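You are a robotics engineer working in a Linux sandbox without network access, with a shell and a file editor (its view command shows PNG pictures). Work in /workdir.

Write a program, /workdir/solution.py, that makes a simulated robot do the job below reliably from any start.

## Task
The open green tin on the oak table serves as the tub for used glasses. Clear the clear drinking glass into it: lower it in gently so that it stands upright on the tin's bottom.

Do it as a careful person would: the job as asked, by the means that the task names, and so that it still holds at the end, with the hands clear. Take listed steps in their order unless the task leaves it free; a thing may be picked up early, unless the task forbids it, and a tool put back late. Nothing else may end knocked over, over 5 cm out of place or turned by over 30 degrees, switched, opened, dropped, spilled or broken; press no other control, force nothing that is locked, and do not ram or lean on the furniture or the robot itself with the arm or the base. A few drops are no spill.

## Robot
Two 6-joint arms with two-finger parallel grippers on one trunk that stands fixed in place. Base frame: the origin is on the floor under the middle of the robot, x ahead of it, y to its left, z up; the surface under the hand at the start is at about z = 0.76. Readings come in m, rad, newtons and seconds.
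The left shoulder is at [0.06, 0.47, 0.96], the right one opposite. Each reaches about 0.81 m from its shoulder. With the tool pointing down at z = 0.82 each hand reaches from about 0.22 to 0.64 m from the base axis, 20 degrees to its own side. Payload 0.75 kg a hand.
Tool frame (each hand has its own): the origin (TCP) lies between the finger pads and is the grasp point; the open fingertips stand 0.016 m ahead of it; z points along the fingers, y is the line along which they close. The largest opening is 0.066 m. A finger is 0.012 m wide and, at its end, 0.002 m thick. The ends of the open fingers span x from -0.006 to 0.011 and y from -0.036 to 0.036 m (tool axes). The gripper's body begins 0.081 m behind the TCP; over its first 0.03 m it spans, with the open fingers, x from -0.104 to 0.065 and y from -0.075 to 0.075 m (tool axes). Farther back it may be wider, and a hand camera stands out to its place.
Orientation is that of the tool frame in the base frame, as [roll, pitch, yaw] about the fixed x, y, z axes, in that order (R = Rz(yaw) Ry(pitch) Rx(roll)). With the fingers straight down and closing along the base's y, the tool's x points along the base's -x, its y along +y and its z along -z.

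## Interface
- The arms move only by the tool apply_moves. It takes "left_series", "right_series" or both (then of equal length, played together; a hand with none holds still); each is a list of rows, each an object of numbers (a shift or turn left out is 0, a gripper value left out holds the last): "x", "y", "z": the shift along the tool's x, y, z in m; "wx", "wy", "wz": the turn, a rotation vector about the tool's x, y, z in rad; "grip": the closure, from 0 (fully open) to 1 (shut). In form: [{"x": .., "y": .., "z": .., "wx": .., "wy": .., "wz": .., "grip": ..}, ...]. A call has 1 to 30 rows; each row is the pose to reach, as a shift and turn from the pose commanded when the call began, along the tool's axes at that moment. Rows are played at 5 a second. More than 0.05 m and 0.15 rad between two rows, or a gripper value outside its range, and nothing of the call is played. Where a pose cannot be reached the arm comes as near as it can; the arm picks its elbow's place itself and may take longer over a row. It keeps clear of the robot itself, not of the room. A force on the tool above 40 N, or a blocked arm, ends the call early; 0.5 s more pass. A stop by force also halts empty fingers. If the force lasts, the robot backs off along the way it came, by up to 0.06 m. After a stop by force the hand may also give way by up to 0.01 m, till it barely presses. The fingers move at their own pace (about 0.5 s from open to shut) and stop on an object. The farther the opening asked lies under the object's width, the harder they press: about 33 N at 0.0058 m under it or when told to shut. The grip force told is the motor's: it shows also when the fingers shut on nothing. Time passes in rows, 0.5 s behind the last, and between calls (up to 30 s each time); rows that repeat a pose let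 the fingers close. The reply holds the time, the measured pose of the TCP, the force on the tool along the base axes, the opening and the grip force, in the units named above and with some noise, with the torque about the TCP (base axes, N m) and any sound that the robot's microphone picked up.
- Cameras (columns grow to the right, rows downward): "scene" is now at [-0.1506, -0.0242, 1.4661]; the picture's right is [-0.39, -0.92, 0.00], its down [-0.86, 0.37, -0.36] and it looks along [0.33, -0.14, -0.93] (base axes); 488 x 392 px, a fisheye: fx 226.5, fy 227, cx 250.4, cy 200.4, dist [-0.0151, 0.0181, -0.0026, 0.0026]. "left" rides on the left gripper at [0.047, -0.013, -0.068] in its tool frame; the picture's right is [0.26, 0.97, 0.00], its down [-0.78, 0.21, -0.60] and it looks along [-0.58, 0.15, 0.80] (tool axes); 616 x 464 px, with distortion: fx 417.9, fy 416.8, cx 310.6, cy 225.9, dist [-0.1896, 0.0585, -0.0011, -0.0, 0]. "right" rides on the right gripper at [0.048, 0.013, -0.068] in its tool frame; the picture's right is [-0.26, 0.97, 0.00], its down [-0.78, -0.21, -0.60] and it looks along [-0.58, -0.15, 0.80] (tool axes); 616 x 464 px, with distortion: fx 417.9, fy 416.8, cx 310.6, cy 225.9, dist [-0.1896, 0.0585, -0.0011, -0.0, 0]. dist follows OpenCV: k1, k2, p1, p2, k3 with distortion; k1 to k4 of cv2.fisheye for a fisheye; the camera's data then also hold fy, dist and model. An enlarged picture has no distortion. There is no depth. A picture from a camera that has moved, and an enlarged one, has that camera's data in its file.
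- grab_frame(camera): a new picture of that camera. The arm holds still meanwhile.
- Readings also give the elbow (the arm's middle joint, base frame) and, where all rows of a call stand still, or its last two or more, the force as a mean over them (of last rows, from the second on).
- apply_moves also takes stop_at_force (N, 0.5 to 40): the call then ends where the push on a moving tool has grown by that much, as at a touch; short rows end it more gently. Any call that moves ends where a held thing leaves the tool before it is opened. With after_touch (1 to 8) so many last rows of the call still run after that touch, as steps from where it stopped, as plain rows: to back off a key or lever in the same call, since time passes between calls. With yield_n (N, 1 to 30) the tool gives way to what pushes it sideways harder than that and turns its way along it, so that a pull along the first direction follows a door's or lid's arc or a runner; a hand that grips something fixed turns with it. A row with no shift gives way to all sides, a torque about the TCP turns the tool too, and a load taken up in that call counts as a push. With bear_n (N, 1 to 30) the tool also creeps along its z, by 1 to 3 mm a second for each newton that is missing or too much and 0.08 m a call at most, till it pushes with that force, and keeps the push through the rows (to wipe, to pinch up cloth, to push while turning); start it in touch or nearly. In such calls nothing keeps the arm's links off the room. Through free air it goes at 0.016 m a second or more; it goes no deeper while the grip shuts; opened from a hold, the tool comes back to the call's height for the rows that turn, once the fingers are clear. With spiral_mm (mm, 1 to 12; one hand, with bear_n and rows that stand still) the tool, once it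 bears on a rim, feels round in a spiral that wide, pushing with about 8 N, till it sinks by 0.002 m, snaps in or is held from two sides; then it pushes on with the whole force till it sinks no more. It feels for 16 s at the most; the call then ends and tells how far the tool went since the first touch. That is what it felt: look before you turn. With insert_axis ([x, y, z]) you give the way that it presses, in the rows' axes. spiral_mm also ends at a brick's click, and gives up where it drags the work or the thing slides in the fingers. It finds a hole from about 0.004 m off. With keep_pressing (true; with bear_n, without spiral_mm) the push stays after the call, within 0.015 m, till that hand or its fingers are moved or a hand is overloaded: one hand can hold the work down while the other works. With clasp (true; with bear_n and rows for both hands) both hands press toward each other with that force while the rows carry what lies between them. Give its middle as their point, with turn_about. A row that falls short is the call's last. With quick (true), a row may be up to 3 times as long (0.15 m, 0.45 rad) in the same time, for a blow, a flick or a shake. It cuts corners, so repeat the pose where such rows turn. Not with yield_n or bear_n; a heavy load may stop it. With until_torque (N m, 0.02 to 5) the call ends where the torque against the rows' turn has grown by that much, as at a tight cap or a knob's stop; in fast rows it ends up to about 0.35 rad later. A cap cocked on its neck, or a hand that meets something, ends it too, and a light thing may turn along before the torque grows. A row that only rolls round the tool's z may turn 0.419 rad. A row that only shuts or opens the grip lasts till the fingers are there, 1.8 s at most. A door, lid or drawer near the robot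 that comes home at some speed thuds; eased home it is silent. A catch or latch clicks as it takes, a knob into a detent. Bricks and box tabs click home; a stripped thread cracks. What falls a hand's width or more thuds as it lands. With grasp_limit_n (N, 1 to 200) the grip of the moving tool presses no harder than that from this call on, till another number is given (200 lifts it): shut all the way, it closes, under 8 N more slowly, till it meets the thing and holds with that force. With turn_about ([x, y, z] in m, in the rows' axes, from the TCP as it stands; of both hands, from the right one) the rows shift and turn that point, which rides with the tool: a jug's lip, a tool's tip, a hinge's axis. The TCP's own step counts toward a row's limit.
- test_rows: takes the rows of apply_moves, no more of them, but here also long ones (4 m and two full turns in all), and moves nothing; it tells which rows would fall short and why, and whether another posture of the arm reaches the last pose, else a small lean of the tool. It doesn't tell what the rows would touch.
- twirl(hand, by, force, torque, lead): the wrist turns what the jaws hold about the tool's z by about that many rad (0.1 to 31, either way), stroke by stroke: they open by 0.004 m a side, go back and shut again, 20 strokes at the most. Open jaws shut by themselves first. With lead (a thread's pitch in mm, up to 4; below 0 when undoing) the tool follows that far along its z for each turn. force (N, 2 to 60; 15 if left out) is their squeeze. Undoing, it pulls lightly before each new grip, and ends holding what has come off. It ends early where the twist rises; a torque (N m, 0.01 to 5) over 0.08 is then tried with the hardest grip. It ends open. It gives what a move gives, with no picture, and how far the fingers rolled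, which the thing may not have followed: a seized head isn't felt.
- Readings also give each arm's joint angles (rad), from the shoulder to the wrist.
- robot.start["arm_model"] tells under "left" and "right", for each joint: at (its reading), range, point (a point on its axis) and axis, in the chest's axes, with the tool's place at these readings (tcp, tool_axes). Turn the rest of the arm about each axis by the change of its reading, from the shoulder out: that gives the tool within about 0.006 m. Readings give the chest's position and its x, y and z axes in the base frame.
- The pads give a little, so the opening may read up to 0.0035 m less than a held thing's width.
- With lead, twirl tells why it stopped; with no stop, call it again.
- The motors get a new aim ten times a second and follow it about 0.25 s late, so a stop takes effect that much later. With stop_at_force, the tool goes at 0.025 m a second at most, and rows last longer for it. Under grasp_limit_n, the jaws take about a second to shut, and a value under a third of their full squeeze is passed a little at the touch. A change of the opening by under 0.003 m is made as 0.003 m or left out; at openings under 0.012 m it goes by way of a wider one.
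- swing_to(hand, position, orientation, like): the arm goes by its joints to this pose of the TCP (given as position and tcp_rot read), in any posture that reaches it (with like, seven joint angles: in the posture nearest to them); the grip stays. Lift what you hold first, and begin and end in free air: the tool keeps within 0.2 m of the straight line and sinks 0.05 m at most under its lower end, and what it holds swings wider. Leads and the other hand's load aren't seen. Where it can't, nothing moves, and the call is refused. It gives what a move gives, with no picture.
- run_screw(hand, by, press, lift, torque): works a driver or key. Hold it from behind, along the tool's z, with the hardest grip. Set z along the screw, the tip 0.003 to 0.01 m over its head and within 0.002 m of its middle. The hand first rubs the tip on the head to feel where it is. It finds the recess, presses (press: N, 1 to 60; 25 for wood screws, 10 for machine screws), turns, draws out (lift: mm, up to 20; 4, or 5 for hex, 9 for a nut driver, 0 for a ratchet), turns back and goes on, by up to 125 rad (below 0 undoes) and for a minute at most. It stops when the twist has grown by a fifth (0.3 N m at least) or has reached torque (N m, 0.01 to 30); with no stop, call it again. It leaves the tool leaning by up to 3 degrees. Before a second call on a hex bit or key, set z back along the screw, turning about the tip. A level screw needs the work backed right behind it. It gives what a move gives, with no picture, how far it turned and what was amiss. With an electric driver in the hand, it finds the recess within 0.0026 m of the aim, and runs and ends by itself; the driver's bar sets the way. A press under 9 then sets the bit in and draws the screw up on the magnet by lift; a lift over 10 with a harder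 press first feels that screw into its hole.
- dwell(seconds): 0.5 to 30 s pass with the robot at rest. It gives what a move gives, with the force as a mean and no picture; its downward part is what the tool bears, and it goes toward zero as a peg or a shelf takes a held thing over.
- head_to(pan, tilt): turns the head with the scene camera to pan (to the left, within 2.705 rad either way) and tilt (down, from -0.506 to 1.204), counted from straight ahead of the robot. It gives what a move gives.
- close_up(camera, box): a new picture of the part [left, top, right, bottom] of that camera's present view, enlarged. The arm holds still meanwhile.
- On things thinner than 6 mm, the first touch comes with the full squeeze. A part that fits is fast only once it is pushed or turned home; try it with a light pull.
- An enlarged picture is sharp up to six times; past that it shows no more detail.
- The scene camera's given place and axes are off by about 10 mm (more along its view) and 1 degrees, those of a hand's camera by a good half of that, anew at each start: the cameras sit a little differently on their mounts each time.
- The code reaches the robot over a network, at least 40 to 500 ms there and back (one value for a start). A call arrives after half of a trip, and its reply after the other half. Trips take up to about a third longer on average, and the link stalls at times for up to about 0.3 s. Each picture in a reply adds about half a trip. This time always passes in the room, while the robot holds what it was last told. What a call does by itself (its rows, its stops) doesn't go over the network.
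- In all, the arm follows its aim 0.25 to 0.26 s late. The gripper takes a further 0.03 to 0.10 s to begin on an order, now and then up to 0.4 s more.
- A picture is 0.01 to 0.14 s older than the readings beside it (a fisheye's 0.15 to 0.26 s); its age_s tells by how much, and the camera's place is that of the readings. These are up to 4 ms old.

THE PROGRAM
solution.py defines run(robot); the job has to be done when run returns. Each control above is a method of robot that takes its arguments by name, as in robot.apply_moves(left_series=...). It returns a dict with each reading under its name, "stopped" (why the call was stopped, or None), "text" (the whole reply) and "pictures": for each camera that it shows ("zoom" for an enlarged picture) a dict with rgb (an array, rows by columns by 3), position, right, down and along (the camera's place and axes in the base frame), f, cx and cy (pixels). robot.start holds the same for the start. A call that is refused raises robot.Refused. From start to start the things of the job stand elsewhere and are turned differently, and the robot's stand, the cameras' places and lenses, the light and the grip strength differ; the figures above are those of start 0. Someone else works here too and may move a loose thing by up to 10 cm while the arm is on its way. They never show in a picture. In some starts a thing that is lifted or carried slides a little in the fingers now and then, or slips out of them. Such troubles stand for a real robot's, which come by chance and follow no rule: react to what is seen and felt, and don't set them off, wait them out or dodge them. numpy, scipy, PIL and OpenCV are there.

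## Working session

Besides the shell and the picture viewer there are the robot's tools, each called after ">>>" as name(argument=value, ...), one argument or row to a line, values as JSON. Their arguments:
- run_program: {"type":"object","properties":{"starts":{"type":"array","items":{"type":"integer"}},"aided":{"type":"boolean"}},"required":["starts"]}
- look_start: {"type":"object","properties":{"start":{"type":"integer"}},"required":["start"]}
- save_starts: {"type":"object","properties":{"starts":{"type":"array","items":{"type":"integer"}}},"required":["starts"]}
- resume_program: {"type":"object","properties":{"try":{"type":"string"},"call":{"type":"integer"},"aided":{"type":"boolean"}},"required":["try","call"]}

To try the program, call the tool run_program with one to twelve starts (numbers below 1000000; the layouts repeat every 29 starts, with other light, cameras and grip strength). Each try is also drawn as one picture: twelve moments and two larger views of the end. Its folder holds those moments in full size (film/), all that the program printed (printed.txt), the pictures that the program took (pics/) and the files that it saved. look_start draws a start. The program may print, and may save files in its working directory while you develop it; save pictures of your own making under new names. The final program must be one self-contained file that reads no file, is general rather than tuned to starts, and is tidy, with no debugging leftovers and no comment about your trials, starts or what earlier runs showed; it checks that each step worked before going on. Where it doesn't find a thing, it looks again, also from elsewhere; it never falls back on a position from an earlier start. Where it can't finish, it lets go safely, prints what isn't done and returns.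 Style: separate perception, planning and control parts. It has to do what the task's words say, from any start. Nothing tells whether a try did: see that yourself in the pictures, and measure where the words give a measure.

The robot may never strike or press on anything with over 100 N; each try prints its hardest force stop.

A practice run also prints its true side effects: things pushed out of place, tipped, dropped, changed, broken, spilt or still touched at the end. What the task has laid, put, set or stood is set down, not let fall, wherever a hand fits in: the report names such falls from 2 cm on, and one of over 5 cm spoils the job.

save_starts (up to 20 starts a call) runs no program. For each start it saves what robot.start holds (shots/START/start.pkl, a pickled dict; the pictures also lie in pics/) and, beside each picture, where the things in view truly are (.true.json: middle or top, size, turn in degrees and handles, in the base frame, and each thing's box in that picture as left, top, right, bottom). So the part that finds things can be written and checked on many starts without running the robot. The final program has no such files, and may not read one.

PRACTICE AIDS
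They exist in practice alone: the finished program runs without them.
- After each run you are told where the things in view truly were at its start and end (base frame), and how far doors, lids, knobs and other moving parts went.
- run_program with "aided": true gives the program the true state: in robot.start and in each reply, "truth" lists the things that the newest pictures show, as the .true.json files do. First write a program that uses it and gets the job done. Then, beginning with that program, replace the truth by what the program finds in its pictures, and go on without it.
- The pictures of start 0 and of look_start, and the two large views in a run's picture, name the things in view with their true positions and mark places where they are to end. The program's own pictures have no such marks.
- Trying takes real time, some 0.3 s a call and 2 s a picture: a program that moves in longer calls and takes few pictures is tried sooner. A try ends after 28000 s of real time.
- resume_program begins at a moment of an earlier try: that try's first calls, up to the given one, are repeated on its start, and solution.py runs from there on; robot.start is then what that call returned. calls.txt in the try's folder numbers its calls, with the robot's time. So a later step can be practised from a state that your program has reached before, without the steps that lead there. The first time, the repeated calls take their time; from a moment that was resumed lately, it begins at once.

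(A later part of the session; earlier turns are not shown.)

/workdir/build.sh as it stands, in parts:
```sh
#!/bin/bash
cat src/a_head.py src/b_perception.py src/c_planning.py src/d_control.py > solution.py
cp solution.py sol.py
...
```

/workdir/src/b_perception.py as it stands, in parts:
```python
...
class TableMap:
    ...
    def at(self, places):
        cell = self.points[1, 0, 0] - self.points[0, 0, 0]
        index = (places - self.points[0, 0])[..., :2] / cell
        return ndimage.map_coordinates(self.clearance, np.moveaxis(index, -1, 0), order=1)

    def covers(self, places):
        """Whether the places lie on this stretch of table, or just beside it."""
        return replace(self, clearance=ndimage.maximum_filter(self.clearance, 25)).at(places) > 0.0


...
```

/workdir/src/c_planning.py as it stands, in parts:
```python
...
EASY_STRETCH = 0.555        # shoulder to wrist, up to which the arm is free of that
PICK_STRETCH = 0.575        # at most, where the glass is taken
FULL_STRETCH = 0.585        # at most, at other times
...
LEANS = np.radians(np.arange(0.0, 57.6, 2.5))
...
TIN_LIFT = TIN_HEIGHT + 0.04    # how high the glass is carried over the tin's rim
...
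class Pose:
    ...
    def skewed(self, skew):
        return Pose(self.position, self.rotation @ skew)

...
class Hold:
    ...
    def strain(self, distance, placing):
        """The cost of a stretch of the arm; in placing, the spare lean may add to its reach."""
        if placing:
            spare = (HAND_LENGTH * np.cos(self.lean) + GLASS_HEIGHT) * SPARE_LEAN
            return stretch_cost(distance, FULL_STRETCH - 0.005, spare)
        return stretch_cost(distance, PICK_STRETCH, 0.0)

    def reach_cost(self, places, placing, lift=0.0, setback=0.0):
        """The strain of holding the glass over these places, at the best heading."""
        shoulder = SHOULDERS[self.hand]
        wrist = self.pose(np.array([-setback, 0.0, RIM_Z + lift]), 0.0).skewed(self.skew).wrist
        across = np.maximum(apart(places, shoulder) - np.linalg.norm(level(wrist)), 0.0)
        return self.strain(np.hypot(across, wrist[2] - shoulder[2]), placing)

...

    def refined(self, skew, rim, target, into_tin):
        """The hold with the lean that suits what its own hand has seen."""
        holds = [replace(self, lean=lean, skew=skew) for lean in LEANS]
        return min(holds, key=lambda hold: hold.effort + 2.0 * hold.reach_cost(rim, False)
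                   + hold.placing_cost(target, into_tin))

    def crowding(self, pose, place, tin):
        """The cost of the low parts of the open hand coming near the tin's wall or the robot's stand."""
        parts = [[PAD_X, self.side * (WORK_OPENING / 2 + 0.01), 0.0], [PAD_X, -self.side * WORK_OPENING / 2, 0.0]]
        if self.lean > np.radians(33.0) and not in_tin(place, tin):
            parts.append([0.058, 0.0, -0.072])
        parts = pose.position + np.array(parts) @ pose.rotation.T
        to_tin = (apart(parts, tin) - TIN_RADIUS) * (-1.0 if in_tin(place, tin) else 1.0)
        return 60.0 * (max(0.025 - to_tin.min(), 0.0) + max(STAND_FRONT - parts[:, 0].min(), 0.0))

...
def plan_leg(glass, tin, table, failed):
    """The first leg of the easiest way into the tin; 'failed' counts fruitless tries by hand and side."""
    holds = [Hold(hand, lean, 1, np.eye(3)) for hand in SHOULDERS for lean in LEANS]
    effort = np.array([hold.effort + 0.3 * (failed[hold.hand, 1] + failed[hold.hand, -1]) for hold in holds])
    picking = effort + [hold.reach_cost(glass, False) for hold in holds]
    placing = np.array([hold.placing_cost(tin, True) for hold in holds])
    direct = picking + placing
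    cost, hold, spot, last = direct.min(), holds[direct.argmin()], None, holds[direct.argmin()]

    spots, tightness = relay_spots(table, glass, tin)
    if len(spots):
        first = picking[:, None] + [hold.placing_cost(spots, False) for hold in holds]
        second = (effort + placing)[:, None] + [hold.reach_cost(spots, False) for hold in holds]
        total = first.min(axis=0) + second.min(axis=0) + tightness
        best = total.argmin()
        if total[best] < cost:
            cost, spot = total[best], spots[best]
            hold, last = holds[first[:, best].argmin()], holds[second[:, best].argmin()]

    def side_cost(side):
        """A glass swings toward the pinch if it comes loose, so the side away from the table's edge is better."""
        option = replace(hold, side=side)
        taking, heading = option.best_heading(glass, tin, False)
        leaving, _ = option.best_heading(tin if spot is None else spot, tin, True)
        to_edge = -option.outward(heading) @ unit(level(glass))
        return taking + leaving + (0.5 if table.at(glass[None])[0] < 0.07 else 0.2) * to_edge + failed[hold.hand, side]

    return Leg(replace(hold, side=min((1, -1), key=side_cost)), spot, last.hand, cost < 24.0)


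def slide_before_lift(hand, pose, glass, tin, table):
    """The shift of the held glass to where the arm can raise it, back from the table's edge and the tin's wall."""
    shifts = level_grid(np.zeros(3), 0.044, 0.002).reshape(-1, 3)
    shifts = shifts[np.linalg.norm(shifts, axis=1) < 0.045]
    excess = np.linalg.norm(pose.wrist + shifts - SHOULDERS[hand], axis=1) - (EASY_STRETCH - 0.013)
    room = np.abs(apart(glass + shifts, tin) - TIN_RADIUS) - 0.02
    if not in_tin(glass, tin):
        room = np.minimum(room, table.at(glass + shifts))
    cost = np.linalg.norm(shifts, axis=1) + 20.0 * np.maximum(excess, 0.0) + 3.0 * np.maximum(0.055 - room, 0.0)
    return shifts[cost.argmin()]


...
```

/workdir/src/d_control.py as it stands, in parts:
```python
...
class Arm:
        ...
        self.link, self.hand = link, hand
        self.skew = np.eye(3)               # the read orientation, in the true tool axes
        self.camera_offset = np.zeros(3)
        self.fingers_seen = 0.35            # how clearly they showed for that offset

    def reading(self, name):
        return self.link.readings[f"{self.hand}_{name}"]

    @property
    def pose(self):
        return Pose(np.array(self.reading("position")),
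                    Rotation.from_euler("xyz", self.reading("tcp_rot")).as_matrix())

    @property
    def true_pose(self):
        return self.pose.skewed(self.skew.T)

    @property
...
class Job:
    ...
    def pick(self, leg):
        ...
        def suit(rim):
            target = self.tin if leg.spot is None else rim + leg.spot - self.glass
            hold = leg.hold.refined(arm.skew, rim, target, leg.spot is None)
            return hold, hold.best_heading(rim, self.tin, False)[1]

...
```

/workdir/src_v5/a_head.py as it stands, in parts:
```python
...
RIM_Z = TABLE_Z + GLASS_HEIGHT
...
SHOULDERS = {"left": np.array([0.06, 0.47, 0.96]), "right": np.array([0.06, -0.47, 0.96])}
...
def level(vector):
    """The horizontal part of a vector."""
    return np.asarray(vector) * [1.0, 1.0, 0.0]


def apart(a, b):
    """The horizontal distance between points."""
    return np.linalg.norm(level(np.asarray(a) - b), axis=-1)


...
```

>>> run_program(
  starts=[2,31,60,205,1046,379,14,15,363],
  aided=true,
)

```text
start 2: the program ran to its end; ended at 131 s after 120 calls; force stops 0; side effects: none; picture: runs/039_start2/film.png
truly, at the start (base frame, m): tumbler middle [0.705, -0.156, 0.806], turned 67.0 degrees; games tin middle [0.683, 0.189, 0.802], turned 144.0 degrees
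truly, at the end (base frame, m): tumbler middle [0.659, 0.206, 0.81], turned 73.0 degrees; games tin middle [0.683, 0.189, 0.802], turned 144.0 degrees
truly, parts that move: right table drawer slides from 0 (shut) to 330 (open) mm: 0 at the start, 0 to 0 on the way, 0 at the end; remote power key slides from 0 (shut) to 2 (open) mm: -0 at the start, -0 to -0 on the way, -0 at the end; remote louder key slides from 0 (shut) to 2 (open) mm: -0 at the start, -0 to -0 on the way, -0 at the end; remote channel key slides from 0 (shut) to 2 (open) mm: -0 at the start, -0 to -0 on the way, -0 at the end; remote quieter key slides from 0 (shut) to 2 (open) mm: -0 at the start, -0 to -0 on the way, -0 at the end; remote mute key slides from 0 (shut) to 2 (open) mm: -0 at the start, -0 to -0 on the way, -0 at the end; left table drawer slides from 0 (shut) to 330 (open) mm: 0 at the start, 0 to 0 on the way, 0 at the end

start 31: the program ran to its end; ended at 145 s after 116 calls; force stops 0; side effects: none; picture: runs/039_start31/film.png
truly, at the start (base frame, m): tumbler middle [0.705, -0.156, 0.806], turned 67.0 degrees; games tin middle [0.683, 0.189, 0.802], turned 144.0 degrees
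truly, at the end (base frame, m): tumbler middle [0.653, 0.204, 0.81], turned 83.0 degrees; games tin middle [0.683, 0.189, 0.802], turned 144.0 degrees
truly, parts that move: right table drawer slides from 0 (shut) to 330 (open) mm: 0 at the start, 0 to 0 on the way, 0 at the end; remote mute key slides from 0 (shut) to 2 (open) mm: -0 at the start, -0 to -0 on the way, -0 at the end; left table drawer slides from 0 (shut) to 330 (open) mm: 0 at the start, 0 to 0 on the way, 0 at the end; remote power key slides from 0 (shut) to 2 (open) mm: -0 at the start, -0 to -0 on the way, -0 at the end; remote channel key slides from 0 (shut) to 2 (open) mm: -0 at the start, -0 to -0 on the way, -0 at the end; remote louder key slides from 0 (shut) to 2 (open) mm: -0 at the start, -0 to -0 on the way, -0 at the end; remote quieter key slides from 0 (shut) to 2 (open) mm: -0 at the start, -0 to -0 on the way, -0 at the end

start 60: the program ran to its end; ended at 147 s after 134 calls; force stops 0; side effects: none; picture: runs/039_start60/film.png
truly, at the start (base frame, m): tumbler middle [0.705, -0.156, 0.806], turned 67.0 degrees; games tin middle [0.683, 0.189, 0.802], turned 144.0 degrees
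truly, at the end (base frame, m): tumbler middle [0.657, 0.202, 0.81], turned 87.0 degrees; games tin middle [0.683, 0.189, 0.802], turned 144.0 degrees
truly, parts that move: right table drawer slides from 0 (shut) to 330 (open) mm: 0 at the start, 0 to 0 on the way, 0 at the end; left table drawer slides from 0 (shut) to 330 (open) mm: 0 at the start, 0 to 0 on the way, 0 at the end; remote power key slides from 0 (shut) to 2 (open) mm: -0 at the start, -0 to -0 on the way, -0 at the end; remote louder key slides from 0 (shut) to 2 (open) mm: -0 at the start, -0 to -0 on the way, -0 at the end; remote quieter key slides from 0 (shut) to 2 (open) mm: -0 at the start, -0 to -0 on the way, -0 at the end; remote mute key slides from 0 (shut) to 2 (open) mm: -0 at the start, -0 to -0 on the way, -0 at the end; remote channel key slides from 0 (shut) to 2 (open) mm: -0 at the start, -0 to -0 on the way, -0 at the end

start 205: the program ran to its end; ended at 373 s after 416 calls; force stops 0; side effects: tumbler was dropped, not set down; picture: runs/039_start205/film.png
truly, at the start (base frame, m): tumbler middle [0.705, -0.156, 0.806], turned 67.0 degrees; games tin middle [0.683, 0.189, 0.802], turned 144.0 degrees
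truly, at the end (base frame, m): tumbler middle [0.495, 0.115, 0.038], turned 96.0 degrees; games tin middle [0.684, 0.193, 0.802], turned 143.0 degrees
truly, parts that move: right table drawer slides from 0 (shut) to 330 (open) mm: 0 at the start, 0 to 0 on the way, 0 at the end; remote power key slides from 0 (shut) to 2 (open) mm: -0 at the start, -0 to -0 on the way, -0 at the end; remote louder key slides from 0 (shut) to 2 (open) mm: -0 at the start, -0 to -0 on the way, -0 at the end; remote channel key slides from 0 (shut) to 2 (open) mm: -0 at the start, -0 to -0 on the way, -0 at the end; left table drawer slides from 0 (shut) to 330 (open) mm: 0 at the start, 0 to 0 on the way, 0 at the end; remote quieter key slides from 0 (shut) to 2 (open) mm: -0 at the start, -0 to -0 on the way, -0 at the end

start 1046: the program ran to its end; ended at 216 s after 152 calls; force stops 0; side effects: none; picture: runs/039_start1046/film.png
truly, at the start (base frame, m): tumbler middle [0.705, -0.156, 0.806], turned 67.0 degrees; games tin middle [0.683, 0.189, 0.802], turned 144.0 degrees
truly, at the end (base frame, m): tumbler middle [0.655, 0.193, 0.81], turned 78.0 degrees; games tin middle [0.683, 0.189, 0.802], turned 144.0 degrees
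truly, parts that move: right table drawer slides from 0 (shut) to 330 (open) mm: 0 at the start, 0 to 0 on the way, 0 at the end; remote power key slides from 0 (shut) to 2 (open) mm: -0 at the start, -0 to -0 on the way, -0 at the end; remote louder key slides from 0 (shut) to 2 (open) mm: -0 at the start, -0 to -0 on the way, -0 at the end; left table drawer slides from 0 (shut) to 330 (open) mm: 0 at the start, 0 to 0 on the way, 0 at the end; remote channel key slides from 0 (shut) to 2 (open) mm: -0 at the start, -0 to -0 on the way, -0 at the end; remote quieter key slides from 0 (shut) to 2 (open) mm: -0 at the start, -0 to -0 on the way, -0 at the end; remote mute key slides from 0 (shut) to 2 (open) mm: -0 at the start, -0 to -0 on the way, -0 at the end

start 379: the program ran to its end; ended at 130 s after 111 calls; force stops 0; side effects: none; picture: runs/039_start379/film.png
truly, at the start (base frame, m): tumbler middle [0.705, -0.156, 0.806], turned 67.0 degrees; games tin middle [0.683, 0.189, 0.802], turned 144.0 degrees
truly, at the end (base frame, m): tumbler middle [0.66, 0.192, 0.81], turned 71.0 degrees; games tin middle [0.683, 0.189, 0.802], turned 144.0 degrees
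truly, parts that move: right table drawer slides from 0 (shut) to 330 (open) mm: 0 at the start, 0 to 0 on the way, 0 at the end; remote mute key slides from 0 (shut) to 2 (open) mm: -0 at the start, -0 to -0 on the way, -0 at the end; left table drawer slides from 0 (shut) to 330 (open) mm: 0 at the start, 0 to 0 on the way, 0 at the end; remote power key slides from 0 (shut) to 2 (open) mm: -0 at the start, -0 to -0 on the way, -0 at the end; remote louder key slides from 0 (shut) to 2 (open) mm: -0 at the start, -0 to -0 on the way, -0 at the end; remote channel key slides from 0 (shut) to 2 (open) mm: -0 at the start, -0 to -0 on the way, -0 at the end; remote quieter key slides from 0 (shut) to 2 (open) mm: -0 at the start, -0 to -0 on the way, -0 at the end

start 14: the program ran to its end; ended at 149 s after 112 calls; force stops 0; side effects: none; picture: runs/039_start14/film.png
truly, at the start (base frame, m): tumbler middle [0.656, -0.142, 0.806], turned 3.0 degrees; games tin middle [0.681, 0.235, 0.802], turned -137.0 degrees
truly, at the end (base frame, m): tumbler middle [0.65, 0.241, 0.81], turned 0.0 degrees; games tin middle [0.681, 0.235, 0.802], turned -137.0 degrees
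truly, parts that move: remote power key slides from 0 (shut) to 2 (open) mm: -0 at the start, -0 to -0 on the way, -0 at the end; right table drawer slides from 0 (shut) to 330 (open) mm: 0 at the start, 0 to 0 on the way, 0 at the end; remote louder key slides from 0 (shut) to 2 (open) mm: -0 at the start, -0 to -0 on the way, -0 at the end; left table drawer slides from 0 (shut) to 330 (open) mm: 0 at the start, 0 to 0 on the way, 0 at the end; remote channel key slides from 0 (shut) to 2 (open) mm: -0 at the start, -0 to -0 on the way, -0 at the end; remote quieter key slides from 0 (shut) to 2 (open) mm: -0 at the start, -0 to -0 on the way, -0 at the end; remote mute key slides from 0 (shut) to 2 (open) mm: -0 at the start, -0 to -0 on the way, -0 at the end

start 15: the program ran to its end; ended at 124 s after 110 calls; force stops 0; side effects: none; picture: runs/039_start15/film.png
truly, at the start (base frame, m): tumbler middle [0.675, -0.151, 0.806], turned 40.0 degrees; games tin middle [0.681, 0.223, 0.802], turned 129.0 degrees
truly, at the end (base frame, m): tumbler middle [0.667, 0.236, 0.81], turned 57.0 degrees; games tin middle [0.681, 0.223, 0.802], turned 129.0 degrees
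truly, parts that move: remote power key slides from 0 (shut) to 2 (open) mm: -0 at the start, -0 to -0 on the way, -0 at the end; remote louder key slides from 0 (shut) to 2 (open) mm: -0 at the start, -0 to -0 on the way, -0 at the end; right table drawer slides from 0 (shut) to 330 (open) mm: 0 at the start, 0 to 0 on the way, 0 at the end; remote quieter key slides from 0 (shut) to 2 (open) mm: -0 at the start, -0 to -0 on the way, -0 at the end; remote channel key slides from 0 (shut) to 2 (open) mm: -0 at the start, -0 to -0 on the way, -0 at the end; left table drawer slides from 0 (shut) to 330 (open) mm: 0 at the start, 0 to 0 on the way, 0 at the end; remote mute key slides from 0 (shut) to 2 (open) mm: -0 at the start, -0 to -0 on the way, -0 at the end

start 363: the program ran to its end; ended at 135 s after 110 calls; force stops 0; side effects: none; picture: runs/039_start363/film.png
truly, at the start (base frame, m): tumbler middle [0.675, -0.151, 0.806], turned 40.0 degrees; games tin middle [0.681, 0.223, 0.802], turned 129.0 degrees
truly, at the end (base frame, m): tumbler middle [0.65, 0.234, 0.81], turned 31.0 degrees; games tin middle [0.681, 0.223, 0.802], turned 130.0 degrees
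truly, parts that move: remote power key slides from 0 (shut) to 2 (open) mm: -0 at the start, -0 to -0 on the way, -0 at the end; right table drawer slides from 0 (shut) to 330 (open) mm: 0 at the start, 0 to 0 on the way, 0 at the end; remote louder key slides from 0 (shut) to 2 (open) mm: -0 at the start, -0 to -0 on the way, -0 at the end; remote quieter key slides from 0 (shut) to 2 (open) mm: -0 at the start, -0 to -0 on the way, -0 at the end; remote channel key slides from 0 (shut) to 2 (open) mm: -0 at the start, -0 to -0 on the way, -0 at the end; left table drawer slides from 0 (shut) to 330 (open) mm: 0 at the start, 0 to 0 on the way, 0 at the end; remote mute key slides from 0 (shut) to 2 (open) mm: -0 at the start, -0 to -0 on the way, -0 at the end
```

```bash
cd /workdir && for s in 205 2 31 60 1046 379 14 15 363; do echo == $s; grep -E "^(plan|  slide| lifted| closed|Setback|  truth|  STOP|fmax|  NOTE)" runs/039_start$s/out.txt | tail -n +2 | sed -e 's/ F [-0-9.]* / /; s/tcp \[[^]]*\] //; s/foot [0-9.]* //; s/  */ /g; s/.size.*yaw/yaw/; s/intool.*//' | cut -c1-100 | { [ $s = 205 ] && cat || grep -E "plan left|Setb|truth|fmax"; }; done; grep -B4 -A1 STOP runs/039_start205/moves.txt | cut -c1-140
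```

```text
== 205
plan right 47.5 -1 [612 28 760] left
 closed t31.3 gap 0.0073 str 0.568 | glass [ 706 -158 808] tilt 3 
 slide [-24 -10 0] room 0.133
 lifted t33.8 gap 0.0066 str 0.545 | glass [ 675 -172 840] tilt 1 
plan left 42.5 1 None left
Setback: the glass is no longer where it was seen.
 truth {'name': 'tumbler', 'centre': [0.625, -0.061, 0.806], yaw': 68.0, 'tilt': 0, 'foot_top_z': [0
plan right 42.5 -1 [615 33 760] left
 closed t94.9 gap 0.0076 str 0.555 | glass [628 -63 807] tilt 2 
 slide [ -4 -16 0] room 0.057
 slide [ 4 -12 0] room 0.057
 lifted t98.6 gap 0.0073 str 0.542 | glass [618 -94 842] tilt 4 
plan left 40.0 1 None left
 closed t152.7 gap 0.0069 str 0.575 | glass [609 25 810] tilt 8 
 slide [-12 40 0] room 0.048
Setback: the glass slipped out of the fingers.
 truth {'name': 'tumbler', 'centre': [0.596, 0.067, 0.806], yaw': 64.0, 'tilt': 0, 'foot_top_z': [0.
plan left 32.5 1 None left
 closed t180.9 gap 0.0063 str 0.566 | glass [594 63 808] tilt 5 
 slide [-20 14 0] room 0.038
 STOPPED apply_moves stopped in row 8 (left hand): the held thing left the tool; the commanded pose 
 NOTE heard: thud
Setback: the glass slipped out of the fingers.
 truth {'name': 'tumbler', 'centre': [0.388, -0.165, 0.055], yaw': -148.0, 'tilt': 65, 'foot_top_z':
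Setback: the glass is not to be seen on the table.
 truth {'name': 'tumbler', 'centre': [0.495, 0.115, 0.038], yaw': 96.0, 'tilt': 87, 'foot_top_z': [-
Setback: the glass is not to be seen on the table.
 truth {'name': 'tumbler', 'centre': [0.495, 0.115, 0.038], yaw': 96.0, 'tilt': 87, 'foot_top_z': [-
fmax 39 END [0.495, 0.115, 0.038] 87 [0.684, 0.193, 0.802]
== 2
plan left 42.5 -1 None left
Setback: the glass is no longer where it was seen.
 truth {'name': 'tumbler', 'centre': [0.628, -0.039, 0.806], yaw': 74.0, 'tilt': 0, 'foot_top_z': [0
plan left 57.5 1 None left
fmax 38 END [0.659, 0.206, 0.81] 0 [0.683, 0.189, 0.802]
== 31
plan left 40.0 -1 None left
fmax 39 END [0.653, 0.204, 0.81] 0 [0.683, 0.189, 0.802]
== 60
Setback: the glass slipped out of the fingers.
 truth {'name': 'tumbler', 'centre': [0.685, -0.178, 0.806], yaw': 60.0, 'tilt': 1, 'foot_top_z': [0
plan left 40.0 -1 None left
fmax 39 END [0.657, 0.202, 0.81] 0 [0.683, 0.189, 0.802]
== 1046
Setback: the glass is no longer where it was seen.
 truth {'name': 'tumbler', 'centre': [0.768, -0.144, 0.806], yaw': 67.0, 'tilt': 0, 'foot_top_z': [0
plan left 40.0 -1 None left
Setback: the glass slipped out of the fingers.
 truth {'name': 'tumbler', 'centre': [0.612, 0.046, 0.808], yaw': 86.0, 'tilt': 3, 'foot_top_z': [0.
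plan left 35.0 1 None left
fmax 34 END [0.655, 0.193, 0.81] 0 [0.683, 0.189, 0.802]
== 379
plan left 40.0 -1 None left
fmax 33 END [0.66, 0.192, 0.81] 0 [0.683, 0.189, 0.802]
== 14
plan left 40.0 1 None left
fmax 37 END [0.65, 0.241, 0.81] 0 [0.681, 0.235, 0.802]
== 15
plan left 40.0 1 None left
fmax 33 END [0.667, 0.236, 0.81] 0 [0.681, 0.223, 0.802]
== 363
plan left 42.5 1 None left
fmax 31 END [0.65, 0.234, 0.81] 0 [0.681, 0.223, 0.802]
179.2 left set_opening str 0.566 cmd r 4 z -20 pos [591 116 830] Fr -28.4 Fz 3.5 |F| 28.6 Fb 5.5 gap 0.0419 gf 0.0 
180.9 left set_opening str 0.566 cmd r 0 z 0 pos [592 116 831] Fr -23.7 Fz 4.0 |F| 24.1 Fb 5.7 gap 0.0063 gf 32.9 
182.1 left slide str 0.548 cmd r -22 z 41 pos [571 134 841] Fr 31.9 Fz -7.4 |F| 32.7 Fb -10.5 gap 0.0059 gf 33.0 
183.5 left slide str 0.549 cmd r 0 z 32 pos [568 137 867] Fr -2.3 Fz -12.3 |F| 12.5 Fb -11.8 gap 0.0056 gf 33.4 
186.0 left slide str 0.557 cmd r -5 z 89 pos [567 138 954] Fr -9.8 Fz -2.5 |F| 10.1 Fb 0.5 gap 0.0 gf 24.2 STOP
187.3 left set_opening str 0.557 cmd r 0 z 0 pos [567 137 953] Fr 6.0 Fz 3.0 |F| 6.7 Fb 1.1 gap 0.0422 gf 0.0 
```

```bash
cd /workdir && python3 - <<'EOF'
def sub(path, old, new):
    s=open(path).read(); assert s.count(old)==1,(path,old,s.count(old)); open(path,'w').write(s.replace(old,new))
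H,P,C,D='src/a_head.py','src/b_perception.py','src/c_planning.py','src/d_control.py'
s=open(C).read()
a=s.index('    def reach_cost(self, places'); b=s.index('    @property\n    def effort')
s=s[:a]+'''    def least_stretch(self, places, lift=0.0, setback=0.0):
        """The arm's stretch with the glass held over these places, at the best heading."""
        shoulder = SHOULDERS[self.hand]
        wrist = self.pose(np.array([-setback, 0.0, RIM_Z + lift]), 0.0).skewed(self.skew).wrist
        across = np.maximum(apart(places, shoulder) - np.linalg.norm(level(wrist)), 0.0)
        return np.hypot(across, wrist[2] - shoulder[2])

    def picking_cost(self, places):
        return self.strain(self.least_stretch(places), False)

    def placing_cost(self, places, into_tin):
        lift, setback = (TIN_LIFT, self.tin_setback) if into_tin else (0.015, 0.0)
        return self.strain(self.least_stretch(places, lift, setback), True)

'''+s[b:]
a=s.index('    def refined(self'); b=s.index('    def crowding(')
s=s[:a]+'''    def refined(self, skew, rim, target, into_tin, cramped):
        """The hold with the lean that suits what its own hand has seen.

        A glass in a cramped place has no room to be slid nearer before the lift, so the hand leans more.
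        """
        def cost(hold):
            slide = max(hold.least_stretch(rim) - LIFT_STRETCH, 0.0)
            return (hold.effort + 2.0 * hold.picking_cost(rim) + hold.placing_cost(target, into_tin)
                    + 60.0 * cramped * slide)

        return min((replace(self, lean=lean, skew=skew) for lean in LEANS), key=cost)

'''+s[b:]
s=s.replace('hold.reach_cost(glass, False)','hold.picking_cost(glass)').replace('hold.reach_cost(spots, False)','hold.picking_cost(spots)')
assert 'reach_cost' not in s
open(C,'w').write(s)
sub(C,'''PICK_STRETCH = 0.575 ''','''LIFT_STRETCH = 0.542        # to which the standing glass is drawn in before it is lifted
PICK_STRETCH = 0.575 ''')
sub(C,'- (EASY_STRETCH - 0.013)','- LIFT_STRETCH')
sub(C,'(0.5 if table.at(glass[None])[0] < 0.07 else 0.2)','(0.5 if table.cramped(glass) else 0.2)')
sub(P,'''    def covers(self''','''    def cramped(self, place):
        return self.at(place[None])[0] < 0.07

    def covers(self''')
sub(D,'''leg.hold.refined(arm.skew, rim, target, leg.spot is None)''','''leg.hold.refined(arm.skew, rim, target, leg.spot is None, self.table.cramped(self.glass))''')
EOF
./build.sh dev
```

```text
built
```

>>> run_program(
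  starts=[2,60,205,1046,31,14,15,73,363],
  aided=true,
)

```text
start 2: the program ran to its end; ended at 274 s after 318 calls; force stops 0; side effects: tumbler was dropped, not set down; picture: runs/040_start2/film.png
truly, at the start (base frame, m): tumbler middle [0.705, -0.156, 0.806], turned 67.0 degrees; games tin middle [0.683, 0.189, 0.802], turned 144.0 degrees
truly, at the end (base frame, m): tumbler middle [0.42, 0.011, 0.038], turned 83.0 degrees; games tin middle [0.683, 0.189, 0.802], turned 144.0 degrees
truly, parts that move: right table drawer slides from 0 (shut) to 330 (open) mm: 0 at the start, 0 to 0 on the way, 0 at the end

start 60: the program ran to its end; ended at 237 s after 294 calls; force stops 1, the hardest at 40 N; side effects: tumbler was dropped, not set down; picture: runs/040_start60/film.png
truly, at the start (base frame, m): tumbler middle [0.705, -0.156, 0.806], turned 67.0 degrees; games tin middle [0.683, 0.189, 0.802], turned 144.0 degrees
truly, at the end (base frame, m): tumbler middle [0.746, -0.09, 0.798], turned 55.0 degrees; games tin middle [0.683, 0.189, 0.802], turned 144.0 degrees
truly, parts that move: right table drawer slides from 0 (shut) to 330 (open) mm: 0 at the start, 0 to 0 on the way, 0 at the end

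start 205: the program ran to its end; ended at 156 s after 144 calls; force stops 0; side effects: none; picture: runs/040_start205/film.png
truly, at the start (base frame, m): tumbler middle [0.705, -0.156, 0.806], turned 67.0 degrees; games tin middle [0.683, 0.189, 0.802], turned 144.0 degrees
truly, at the end (base frame, m): tumbler middle [0.669, 0.188, 0.81], turned 36.0 degrees; games tin middle [0.684, 0.191, 0.802], turned 145.0 degrees
truly, parts that move: right table drawer slides from 0 (shut) to 330 (open) mm: 0 at the start, 0 to 0 on the way, 0 at the end; remote power key slides from 0 (shut) to 2 (open) mm: -0 at the start, -0 to -0 on the way, -0 at the end; remote louder key slides from 0 (shut) to 2 (open) mm: -0 at the start, -0 to -0 on the way, -0 at the end; remote channel key slides from 0 (shut) to 2 (open) mm: -0 at the start, -0 to -0 on the way, -0 at the end; remote quieter key slides from 0 (shut) to 2 (open) mm: -0 at the start, -0 to -0 on the way, -0 at the end; left table drawer slides from 0 (shut) to 330 (open) mm: 0 at the start, 0 to 0 on the way, 0 at the end; remote mute key slides from 0 (shut) to 2 (open) mm: -0 at the start, -0 to -0 on the way, -0 at the end

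start 1046: the program ran to its end; ended at 194 s after 137 calls; force stops 0; side effects: none; picture: runs/040_start1046/film.png
truly, at the start (base frame, m): tumbler middle [0.705, -0.156, 0.806], turned 67.0 degrees; games tin middle [0.683, 0.189, 0.802], turned 144.0 degrees
truly, at the end (base frame, m): tumbler middle [0.644, 0.202, 0.81], turned 32.0 degrees; games tin middle [0.683, 0.189, 0.802], turned 144.0 degrees
truly, parts that move: right table drawer slides from 0 (shut) to 330 (open) mm: 0 at the start, 0 to 0 on the way, 0 at the end; remote power key slides from 0 (shut) to 2 (open) mm: -0 at the start, -0 to -0 on the way, -0 at the end; remote louder key slides from 0 (shut) to 2 (open) mm: -0 at the start, -0 to -0 on the way, -0 at the end; remote channel key slides from 0 (shut) to 2 (open) mm: -0 at the start, -0 to -0 on the way, -0 at the end; left table drawer slides from 0 (shut) to 330 (open) mm: 0 at the start, 0 to 0 on the way, 0 at the end; remote quieter key slides from 0 (shut) to 2 (open) mm: -0 at the start, -0 to -0 on the way, -0 at the end; remote mute key slides from 0 (shut) to 2 (open) mm: -0 at the start, -0 to -0 on the way, -0 at the end

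start 31: the program ran to its end; ended at 143 s after 113 calls; force stops 0; side effects: none; picture: runs/040_start31/film.png
truly, at the start (base frame, m): tumbler middle [0.705, -0.156, 0.806], turned 67.0 degrees; games tin middle [0.683, 0.189, 0.802], turned 144.0 degrees
truly, at the end (base frame, m): tumbler middle [0.657, 0.201, 0.81], turned 85.0 degrees; games tin middle [0.683, 0.189, 0.802], turned 144.0 degrees
truly, parts that move: right table drawer slides from 0 (shut) to 330 (open) mm: 0 at the start, 0 to 0 on the way, 0 at the end; remote louder key slides from 0 (shut) to 2 (open) mm: -0 at the start, -0 to -0 on the way, -0 at the end; remote channel key slides from 0 (shut) to 2 (open) mm: -0 at the start, -0 to -0 on the way, -0 at the end; remote quieter key slides from 0 (shut) to 2 (open) mm: -0 at the start, -0 to -0 on the way, -0 at the end; remote mute key slides from 0 (shut) to 2 (open) mm: -0 at the start, -0 to -0 on the way, -0 at the end; left table drawer slides from 0 (shut) to 330 (open) mm: 0 at the start, 0 to 0 on the way, 0 at the end; remote power key slides from 0 (shut) to 2 (open) mm: -0 at the start, -0 to -0 on the way, -0 at the end

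start 14: the program ran to its end; ended at 162 s after 117 calls; force stops 0; side effects: none; picture: runs/040_start14/film.png
truly, at the start (base frame, m): tumbler middle [0.656, -0.142, 0.806], turned 3.0 degrees; games tin middle [0.681, 0.235, 0.802], turned -137.0 degrees
truly, at the end (base frame, m): tumbler middle [0.657, 0.242, 0.81], turned 26.0 degrees; games tin middle [0.681, 0.235, 0.802], turned -137.0 degrees
truly, parts that move: remote power key slides from 0 (shut) to 2 (open) mm: -0 at the start, -0 to -0 on the way, -0 at the end; right table drawer slides from 0 (shut) to 330 (open) mm: 0 at the start, 0 to 0 on the way, 0 at the end; remote louder key slides from 0 (shut) to 2 (open) mm: -0 at the start, -0 to -0 on the way, -0 at the end; left table drawer slides from 0 (shut) to 330 (open) mm: 0 at the start, 0 to 0 on the way, 0 at the end; remote channel key slides from 0 (shut) to 2 (open) mm: -0 at the start, -0 to -0 on the way, -0 at the end; remote quieter key slides from 0 (shut) to 2 (open) mm: -0 at the start, -0 to -0 on the way, -0 at the end; remote mute key slides from 0 (shut) to 2 (open) mm: -0 at the start, -0 to -0 on the way, -0 at the end

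start 15: the program ran to its end; ended at 156 s after 132 calls; force stops 0; side effects: none; picture: runs/040_start15/film.png
truly, at the start (base frame, m): tumbler middle [0.675, -0.151, 0.806], turned 40.0 degrees; games tin middle [0.681, 0.223, 0.802], turned 129.0 degrees
truly, at the end (base frame, m): tumbler middle [0.679, 0.241, 0.81], turned 32.0 degrees; games tin middle [0.683, 0.227, 0.802], turned 130.0 degrees
truly, parts that move: remote power key slides from 0 (shut) to 2 (open) mm: -0 at the start, -0 to -0 on the way, -0 at the end; remote louder key slides from 0 (shut) to 2 (open) mm: -0 at the start, -0 to -0 on the way, -0 at the end; right table drawer slides from 0 (shut) to 330 (open) mm: 0 at the start, 0 to 0 on the way, 0 at the end; remote quieter key slides from 0 (shut) to 2 (open) mm: -0 at the start, -0 to -0 on the way, -0 at the end; remote channel key slides from 0 (shut) to 2 (open) mm: -0 at the start, -0 to -0 on the way, -0 at the end; remote mute key slides from 0 (shut) to 2 (open) mm: -0 at the start, -0 to -0 on the way, -0 at the end; left table drawer slides from 0 (shut) to 330 (open) mm: 0 at the start, 0 to 0 on the way, 0 at the end

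start 73: the program ran to its end; ended at 122 s after 115 calls; force stops 0; side effects: none; picture: runs/040_start73/film.png
truly, at the start (base frame, m): tumbler middle [0.675, -0.151, 0.806], turned 40.0 degrees; games tin middle [0.681, 0.223, 0.802], turned 129.0 degrees
truly, at the end (base frame, m): tumbler middle [0.654, 0.24, 0.81], turned 46.0 degrees; games tin middle [0.681, 0.223, 0.802], turned 129.0 degrees
truly, parts that move: remote power key slides from 0 (shut) to 2 (open) mm: -0 at the start, -0 to -0 on the way, -0 at the end; remote louder key slides from 0 (shut) to 2 (open) mm: -0 at the start, -0 to -0 on the way, -0 at the end; remote channel key slides from 0 (shut) to 2 (open) mm: -0 at the start, -0 to -0 on the way, -0 at the end; remote quieter key slides from 0 (shut) to 2 (open) mm: -0 at the start, -0 to -0 on the way, -0 at the end; right table drawer slides from 0 (shut) to 330 (open) mm: 0 at the start, 0 to 0 on the way, 0 at the end; remote mute key slides from 0 (shut) to 2 (open) mm: -0 at the start, -0 to -0 on the way, -0 at the end; left table drawer slides from 0 (shut) to 330 (open) mm: 0 at the start, 0 to 0 on the way, 0 at the end

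start 363: the program ran to its end; ended at 172 s after 138 calls; force stops 0; side effects: none; picture: runs/040_start363/film.png
truly, at the start (base frame, m): tumbler middle [0.675, -0.151, 0.806], turned 40.0 degrees; games tin middle [0.681, 0.223, 0.802], turned 129.0 degrees
truly, at the end (base frame, m): tumbler middle [0.661, 0.238, 0.81], turned 82.0 degrees; games tin middle [0.681, 0.223, 0.802], turned 129.0 degrees
truly, parts that move: remote power key slides from 0 (shut) to 2 (open) mm: -0 at the start, -0 to -0 on the way, -0 at the end; right table drawer slides from 0 (shut) to 330 (open) mm: 0 at the start, 0 to 0 on the way, 0 at the end; remote louder key slides from 0 (shut) to 2 (open) mm: -0 at the start, -0 to -0 on the way, -0 at the end; remote quieter key slides from 0 (shut) to 2 (open) mm: -0 at the start, -0 to -0 on the way, -0 at the end; remote channel key slides from 0 (shut) to 2 (open) mm: -0 at the start, -0 to -0 on the way, -0 at the end; remote mute key slides from 0 (shut) to 2 (open) mm: -0 at the start, -0 to -0 on the way, -0 at the end; left table drawer slides from 0 (shut) to 330 (open) mm: 0 at the start, 0 to 0 on the way, 0 at the end
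```

```bash
cd /workdir && cat > brief.sh <<'EOF'
#!/bin/bash
grep -E "^(plan|  slide| lifted| closed|  hold|Setback|  truth|  STOP|fmax|  NOTE|  lying|The glass|pushed|Not done|Done|Traceback)" runs/$1/out.txt | tail -n +2 | sed -e 's/ F [-0-9.]* / /; s/tcp \[[^]]*\] //; s/  */ /g; s/.size.*yaw/yaw/; s/intool.*//; s/.foot_top.*//; s/{.name.: .tumbler., .centre.://; s/STOPPED apply_moves//' | cut -c1-110
EOF
chmod +x brief.sh; for s in 2 60; do echo == $s; ./brief.sh 040_start$s;  grep -B3 STOP runs/040_start$s/moves.txt | cut -c1-140; done; for s in 205 1046 31 14 15 73 363; do echo == $s; ./brief.sh 040_start$s | grep -A30 "plan left" | grep -v fmax; done
```

```text
== 2
plan right 52.5 -1 [625 44 760] left
 closed t30.8 gap 0.0066 str 0.569 | glass [ 710 -156 807] tilt 2 foot 0.76 
 hold lean 45.0
 slide [-24 -12 0] room 0.128
 lifted t33.4 gap 0.0066 str 0.545 | glass [ 676 -172 840] tilt 2 foot 0.792 
plan left 45.0 -1 None left
 closed t78.5 gap 0.007 str 0.566 | glass [627 24 808] tilt 3 foot 0.759 
 hold lean 50.0
 slide [-14 22 0] room 0.056
  stopped in row 7 (left hand): the held thing left the tool; the commanded pose is now the measured one
 NOTE heard: thud
Setback: the glass slipped out of the fingers.
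 truth  [0.42, 0.011, 0.038], yaw': 83.0, 'tilt': 87, 
 lying None truth [0.42, 0.011, 0.038] 83.0
 lying None truth [0.42, 0.011, 0.038] 83.0
 lying None truth [0.42, 0.011, 0.038] 83.0
Setback: the glass is not to be seen on the table.
 truth  [0.42, 0.011, 0.038], yaw': 83.0, 'tilt': 87, 
 lying None truth [0.42, 0.011, 0.038] 83.0
 lying None truth [0.42, 0.011, 0.038] 83.0
 lying None truth [0.42, 0.011, 0.038] 83.0
Setback: the glass is not to be seen on the table.
 truth  [0.42, 0.011, 0.038], yaw': 83.0, 'tilt': 87, 
Not done: the glass was not lowered to stand in the tin (the glass is not to be seen on the table).
fmax 38 END [0.42, 0.011, 0.038] 87 [0.683, 0.189, 0.802]
78.5 left set_opening str 0.566 cmd r 0 z 0 pos [613  13 849] Fr -20.1 Fz 3.6 |F| 20.5 Fb 4.2 gap 0.007 gf 33.2 
79.6 left slide str 0.546 cmd r -22 z 41 pos [595  34 852] Fr 32.1 Fz -10.1 |F| 33.7 Fb -11.7 gap 0.004 gf 33.4 
81.2 left slide str 0.546 cmd r 0 z 38 pos [592  38 883] Fr -1.2 Fz -13.0 |F| 13.1 Fb -12.8 gap 0.0039 gf 33.4 
83.8 left slide str 0.550 cmd r -6 z 91 pos [593  38 971] Fr -0.8 Fz 0.4 |F| 1.1 Fb 0.6 gap 0.0 gf 26.1 STOP
== 60
plan right 50.0 -1 [617 33 760] left
 closed t31.9 gap 0.0073 str 0.569 | glass [ 706 -158 807] tilt 2 foot 0.759 
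 hold lean 45.0
 slide [-24 -14 0] room 0.131
 lifted t34.6 gap 0.0062 str 0.544 | glass [ 676 -177 840] tilt 1 foot 0.793 
plan left 42.5 -1 None left
Setback: the glass is no longer where it was seen.
 truth  [0.684, -0.046, 0.806], yaw': 74.0, 'tilt': 0, 
  stopped in row 3 (left hand): the force on the tool passed its limit at 40 N (the readings are from after th
plan right 57.5 -1 [618 37 760] left
 closed t105.7 gap 0.0075 str 0.583 | glass [688 -48 807] tilt 2 foot 0.759 
 hold lean 57.5
 slide [-32 -26 0] room 0.111
 lifted t108.4 gap 0.006 str 0.544 | glass [659 -75 841] tilt 4 foot 0.791 
  stopped in row 8 (right hand): the held thing left the tool; the commanded pose is now the measured one
Setback: the glass slipped out of the fingers.
 truth  [0.746, -0.09, 0.798], yaw': 55.0, 'tilt': 87, 
 lying (array([749, -74, 798]), 323, np.float64(0.73)) truth [0.746, -0.09, 0.798] 55.0
The glass lies on its side.
Setback: the glass lies where it cannot be stood up.
 truth  [0.746, -0.09, 0.798], yaw': 55.0, 'tilt': 87, 
 lying (array([749, -74, 798]), 323, np.float64(0.73)) truth [0.746, -0.09, 0.798] 55.0
The glass lies on its side.
Setback: the glass lies where it cannot be stood up.
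 truth  [0.746, -0.09, 0.798], yaw': 55.0, 'tilt': 87, 
Not done: the glass was not lowered to stand in the tin (the glass lies where it cannot be stood up).
fmax 39 END [0.746, -0.09, 0.798] 87 [0.683, 0.189, 0.802]
78.2 left locate str 0.577 cmd r 106 z -28 pos [611  46 887] Fr -32.2 Fz 0.5 |F| 32.2 Fb 5.2 gap 0.066 gf 0.1 
80.8 left survey str 0.584 cmd r -4 z 103 pos [611  45 957] Fr -2.8 Fz -9.3 |F| 9.7 Fb -8.3 gap 0.066 gf 0.1 
82.0 left survey str 0.587 cmd r -0 z 34 pos [612  45 991] Fr -2.6 Fz -10.0 |F| 10.3 Fb -8.8 gap 0.066 gf 0.1 
83.2 left survey str 0.585 cmd r -526 z 103 pos [ 608   48 1007] Fr -34.5 Fz -8.7 |F| 35.5 Fb 3.1 gap 0.066 gf 0.2 STOP
--
105.7 right set_opening str 0.583 cmd r 0 z 0 pos [693 -60 856] Fr -26.0 Fz 7.6 |F| 27.2 Fb 7.4 gap 0.0075 gf 33.1 
106.8 right slide str 0.546 cmd r -39 z 42 pos [662 -88 860] Fr 23.4 Fz -14.6 |F| 27.9 Fb -14.9 gap 0.0072 gf 33.3 
108.4 right slide str 0.544 cmd r 0 z 36 pos [658 -90 892] Fr 9.1 Fz -11.8 |F| 15.0 Fb -12.4 gap 0.006 gf 32.5 
111.2 right slide str 0.577 cmd r 7 z 7 pos [638   9 937] Fr -13.0 Fz -1.3 |F| 13.5 Fb 0.2 gap 0.0 gf 25.4 STOP
== 205
plan left 42.5 1 None left
 closed t87.2 gap 0.0086 str 0.574 | glass [617 29 810] tilt 7 foot 0.757 
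 hold lean 50.0
 slide [-16 36 0] room 0.053
  stopped in row 5 (left hand): the held thing left the tool; the commanded pose is now the measured one
Setback: the glass slipped out of the fingers.
 truth  [0.616, 0.072, 0.806], yaw': 69.0, 'tilt': 0, 
plan left 35.0 -1 None left
 closed t116.3 gap 0.0063 str 0.546 | glass [615 70 807] tilt 2 foot 0.76 
 hold lean 42.5
 slide [-12 -8 0] room 0.039
 lifted t121.2 gap 0.005 str 0.555 | glass [603 68 933] tilt 7 foot 0.881 
Done: the glass stands upright in the tin.
== 1046
plan left 42.5 -1 None left
 closed t105.5 gap 0.007 str 0.569 | glass [634 24 807] tilt 2 foot 0.759 
 hold lean 52.5
 slide [-22 16 0] room 0.061
  stopped in row 4 (left hand): the held thing left the tool; the commanded pose is now the measured one
Setback: the glass slipped out of the fingers.
 truth  [0.619, 0.037, 0.806], yaw': 64.0, 'tilt': 0, 
plan left 35.0 1 None left
 closed t144.8 gap 0.0066 str 0.574 | glass [616 36 807] tilt 2 foot 0.76 
 hold lean 47.5
 slide [-18 28 0] room 0.045
 lifted t151.4 gap 0.0062 str 0.554 | glass [599 72 933] tilt 4 foot 0.884 
Done: the glass stands upright in the tin.
== 31
plan left 40.0 -1 None left
 closed t94.4 gap 0.007 str 0.561 | glass [624 25 807] tilt 2 foot 0.759 
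 hold lean 50.0
 slide [-12 16 0] room 0.049
 lifted t100.5 gap 0.0068 str 0.552 | glass [609 47 935] tilt 3 foot 0.886 
Done: the glass stands upright in the tin.
== 14
plan left 40.0 1 None left
 closed t111.7 gap 0.0067 str 0.553 | glass [612 26 809] tilt 6 foot 0.759 
 hold lean 47.5
 slide [ 8 32 0] room 0.045
 lifted t118.2 gap 0.0052 str 0.554 | glass [627 65 932] tilt 9 foot 0.88 
Done: the glass stands upright in the tin.
== 15
plan left 40.0 1 None left
 closed t84.5 gap 0.0067 str 0.553 | glass [620 35 806] tilt 1 foot 0.76 
 hold lean 47.5
 slide [ 0 20 0] room 0.051
  stopped in row 8 (left hand): the held thing left the tool; the commanded pose is now the measured one
Setback: the glass slipped out of the fingers.
 truth  [0.641, 0.09, 0.806], yaw': 38.0, 'tilt': 0, 
plan left 35.0 -1 None left
 closed t115.6 gap 0.0069 str 0.548 | glass [641 88 807] tilt 2 foot 0.76 
 hold lean 45.0
 slide [-18 -14 0] room 0.041
 lifted t120.9 gap 0.0053 str 0.556 | glass [623 76 933] tilt 5 foot 0.882 
Done: the glass stands upright in the tin.
== 73
plan left 40.0 1 None left
 closed t80.9 gap 0.007 str 0.554 | glass [617 32 807] tilt 1 foot 0.76 
 hold lean 47.5
 slide [ 2 24 0] room 0.050
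 lifted t86.0 gap 0.007 str 0.554 | glass [613 61 932] tilt 2 foot 0.885 
Done: the glass stands upright in the tin.
== 363
plan left 40.0 1 None left
 closed t127.3 gap 0.0065 str 0.559 | glass [628 32 807] tilt 1 foot 0.76 
 hold lean 47.5
 slide [-4 24 0] room 0.055
 lifted t132.8 gap 0.0044 str 0.554 | glass [625 56 929] tilt 7 foot 0.877 
Done: the glass stands upright in the tin.
```

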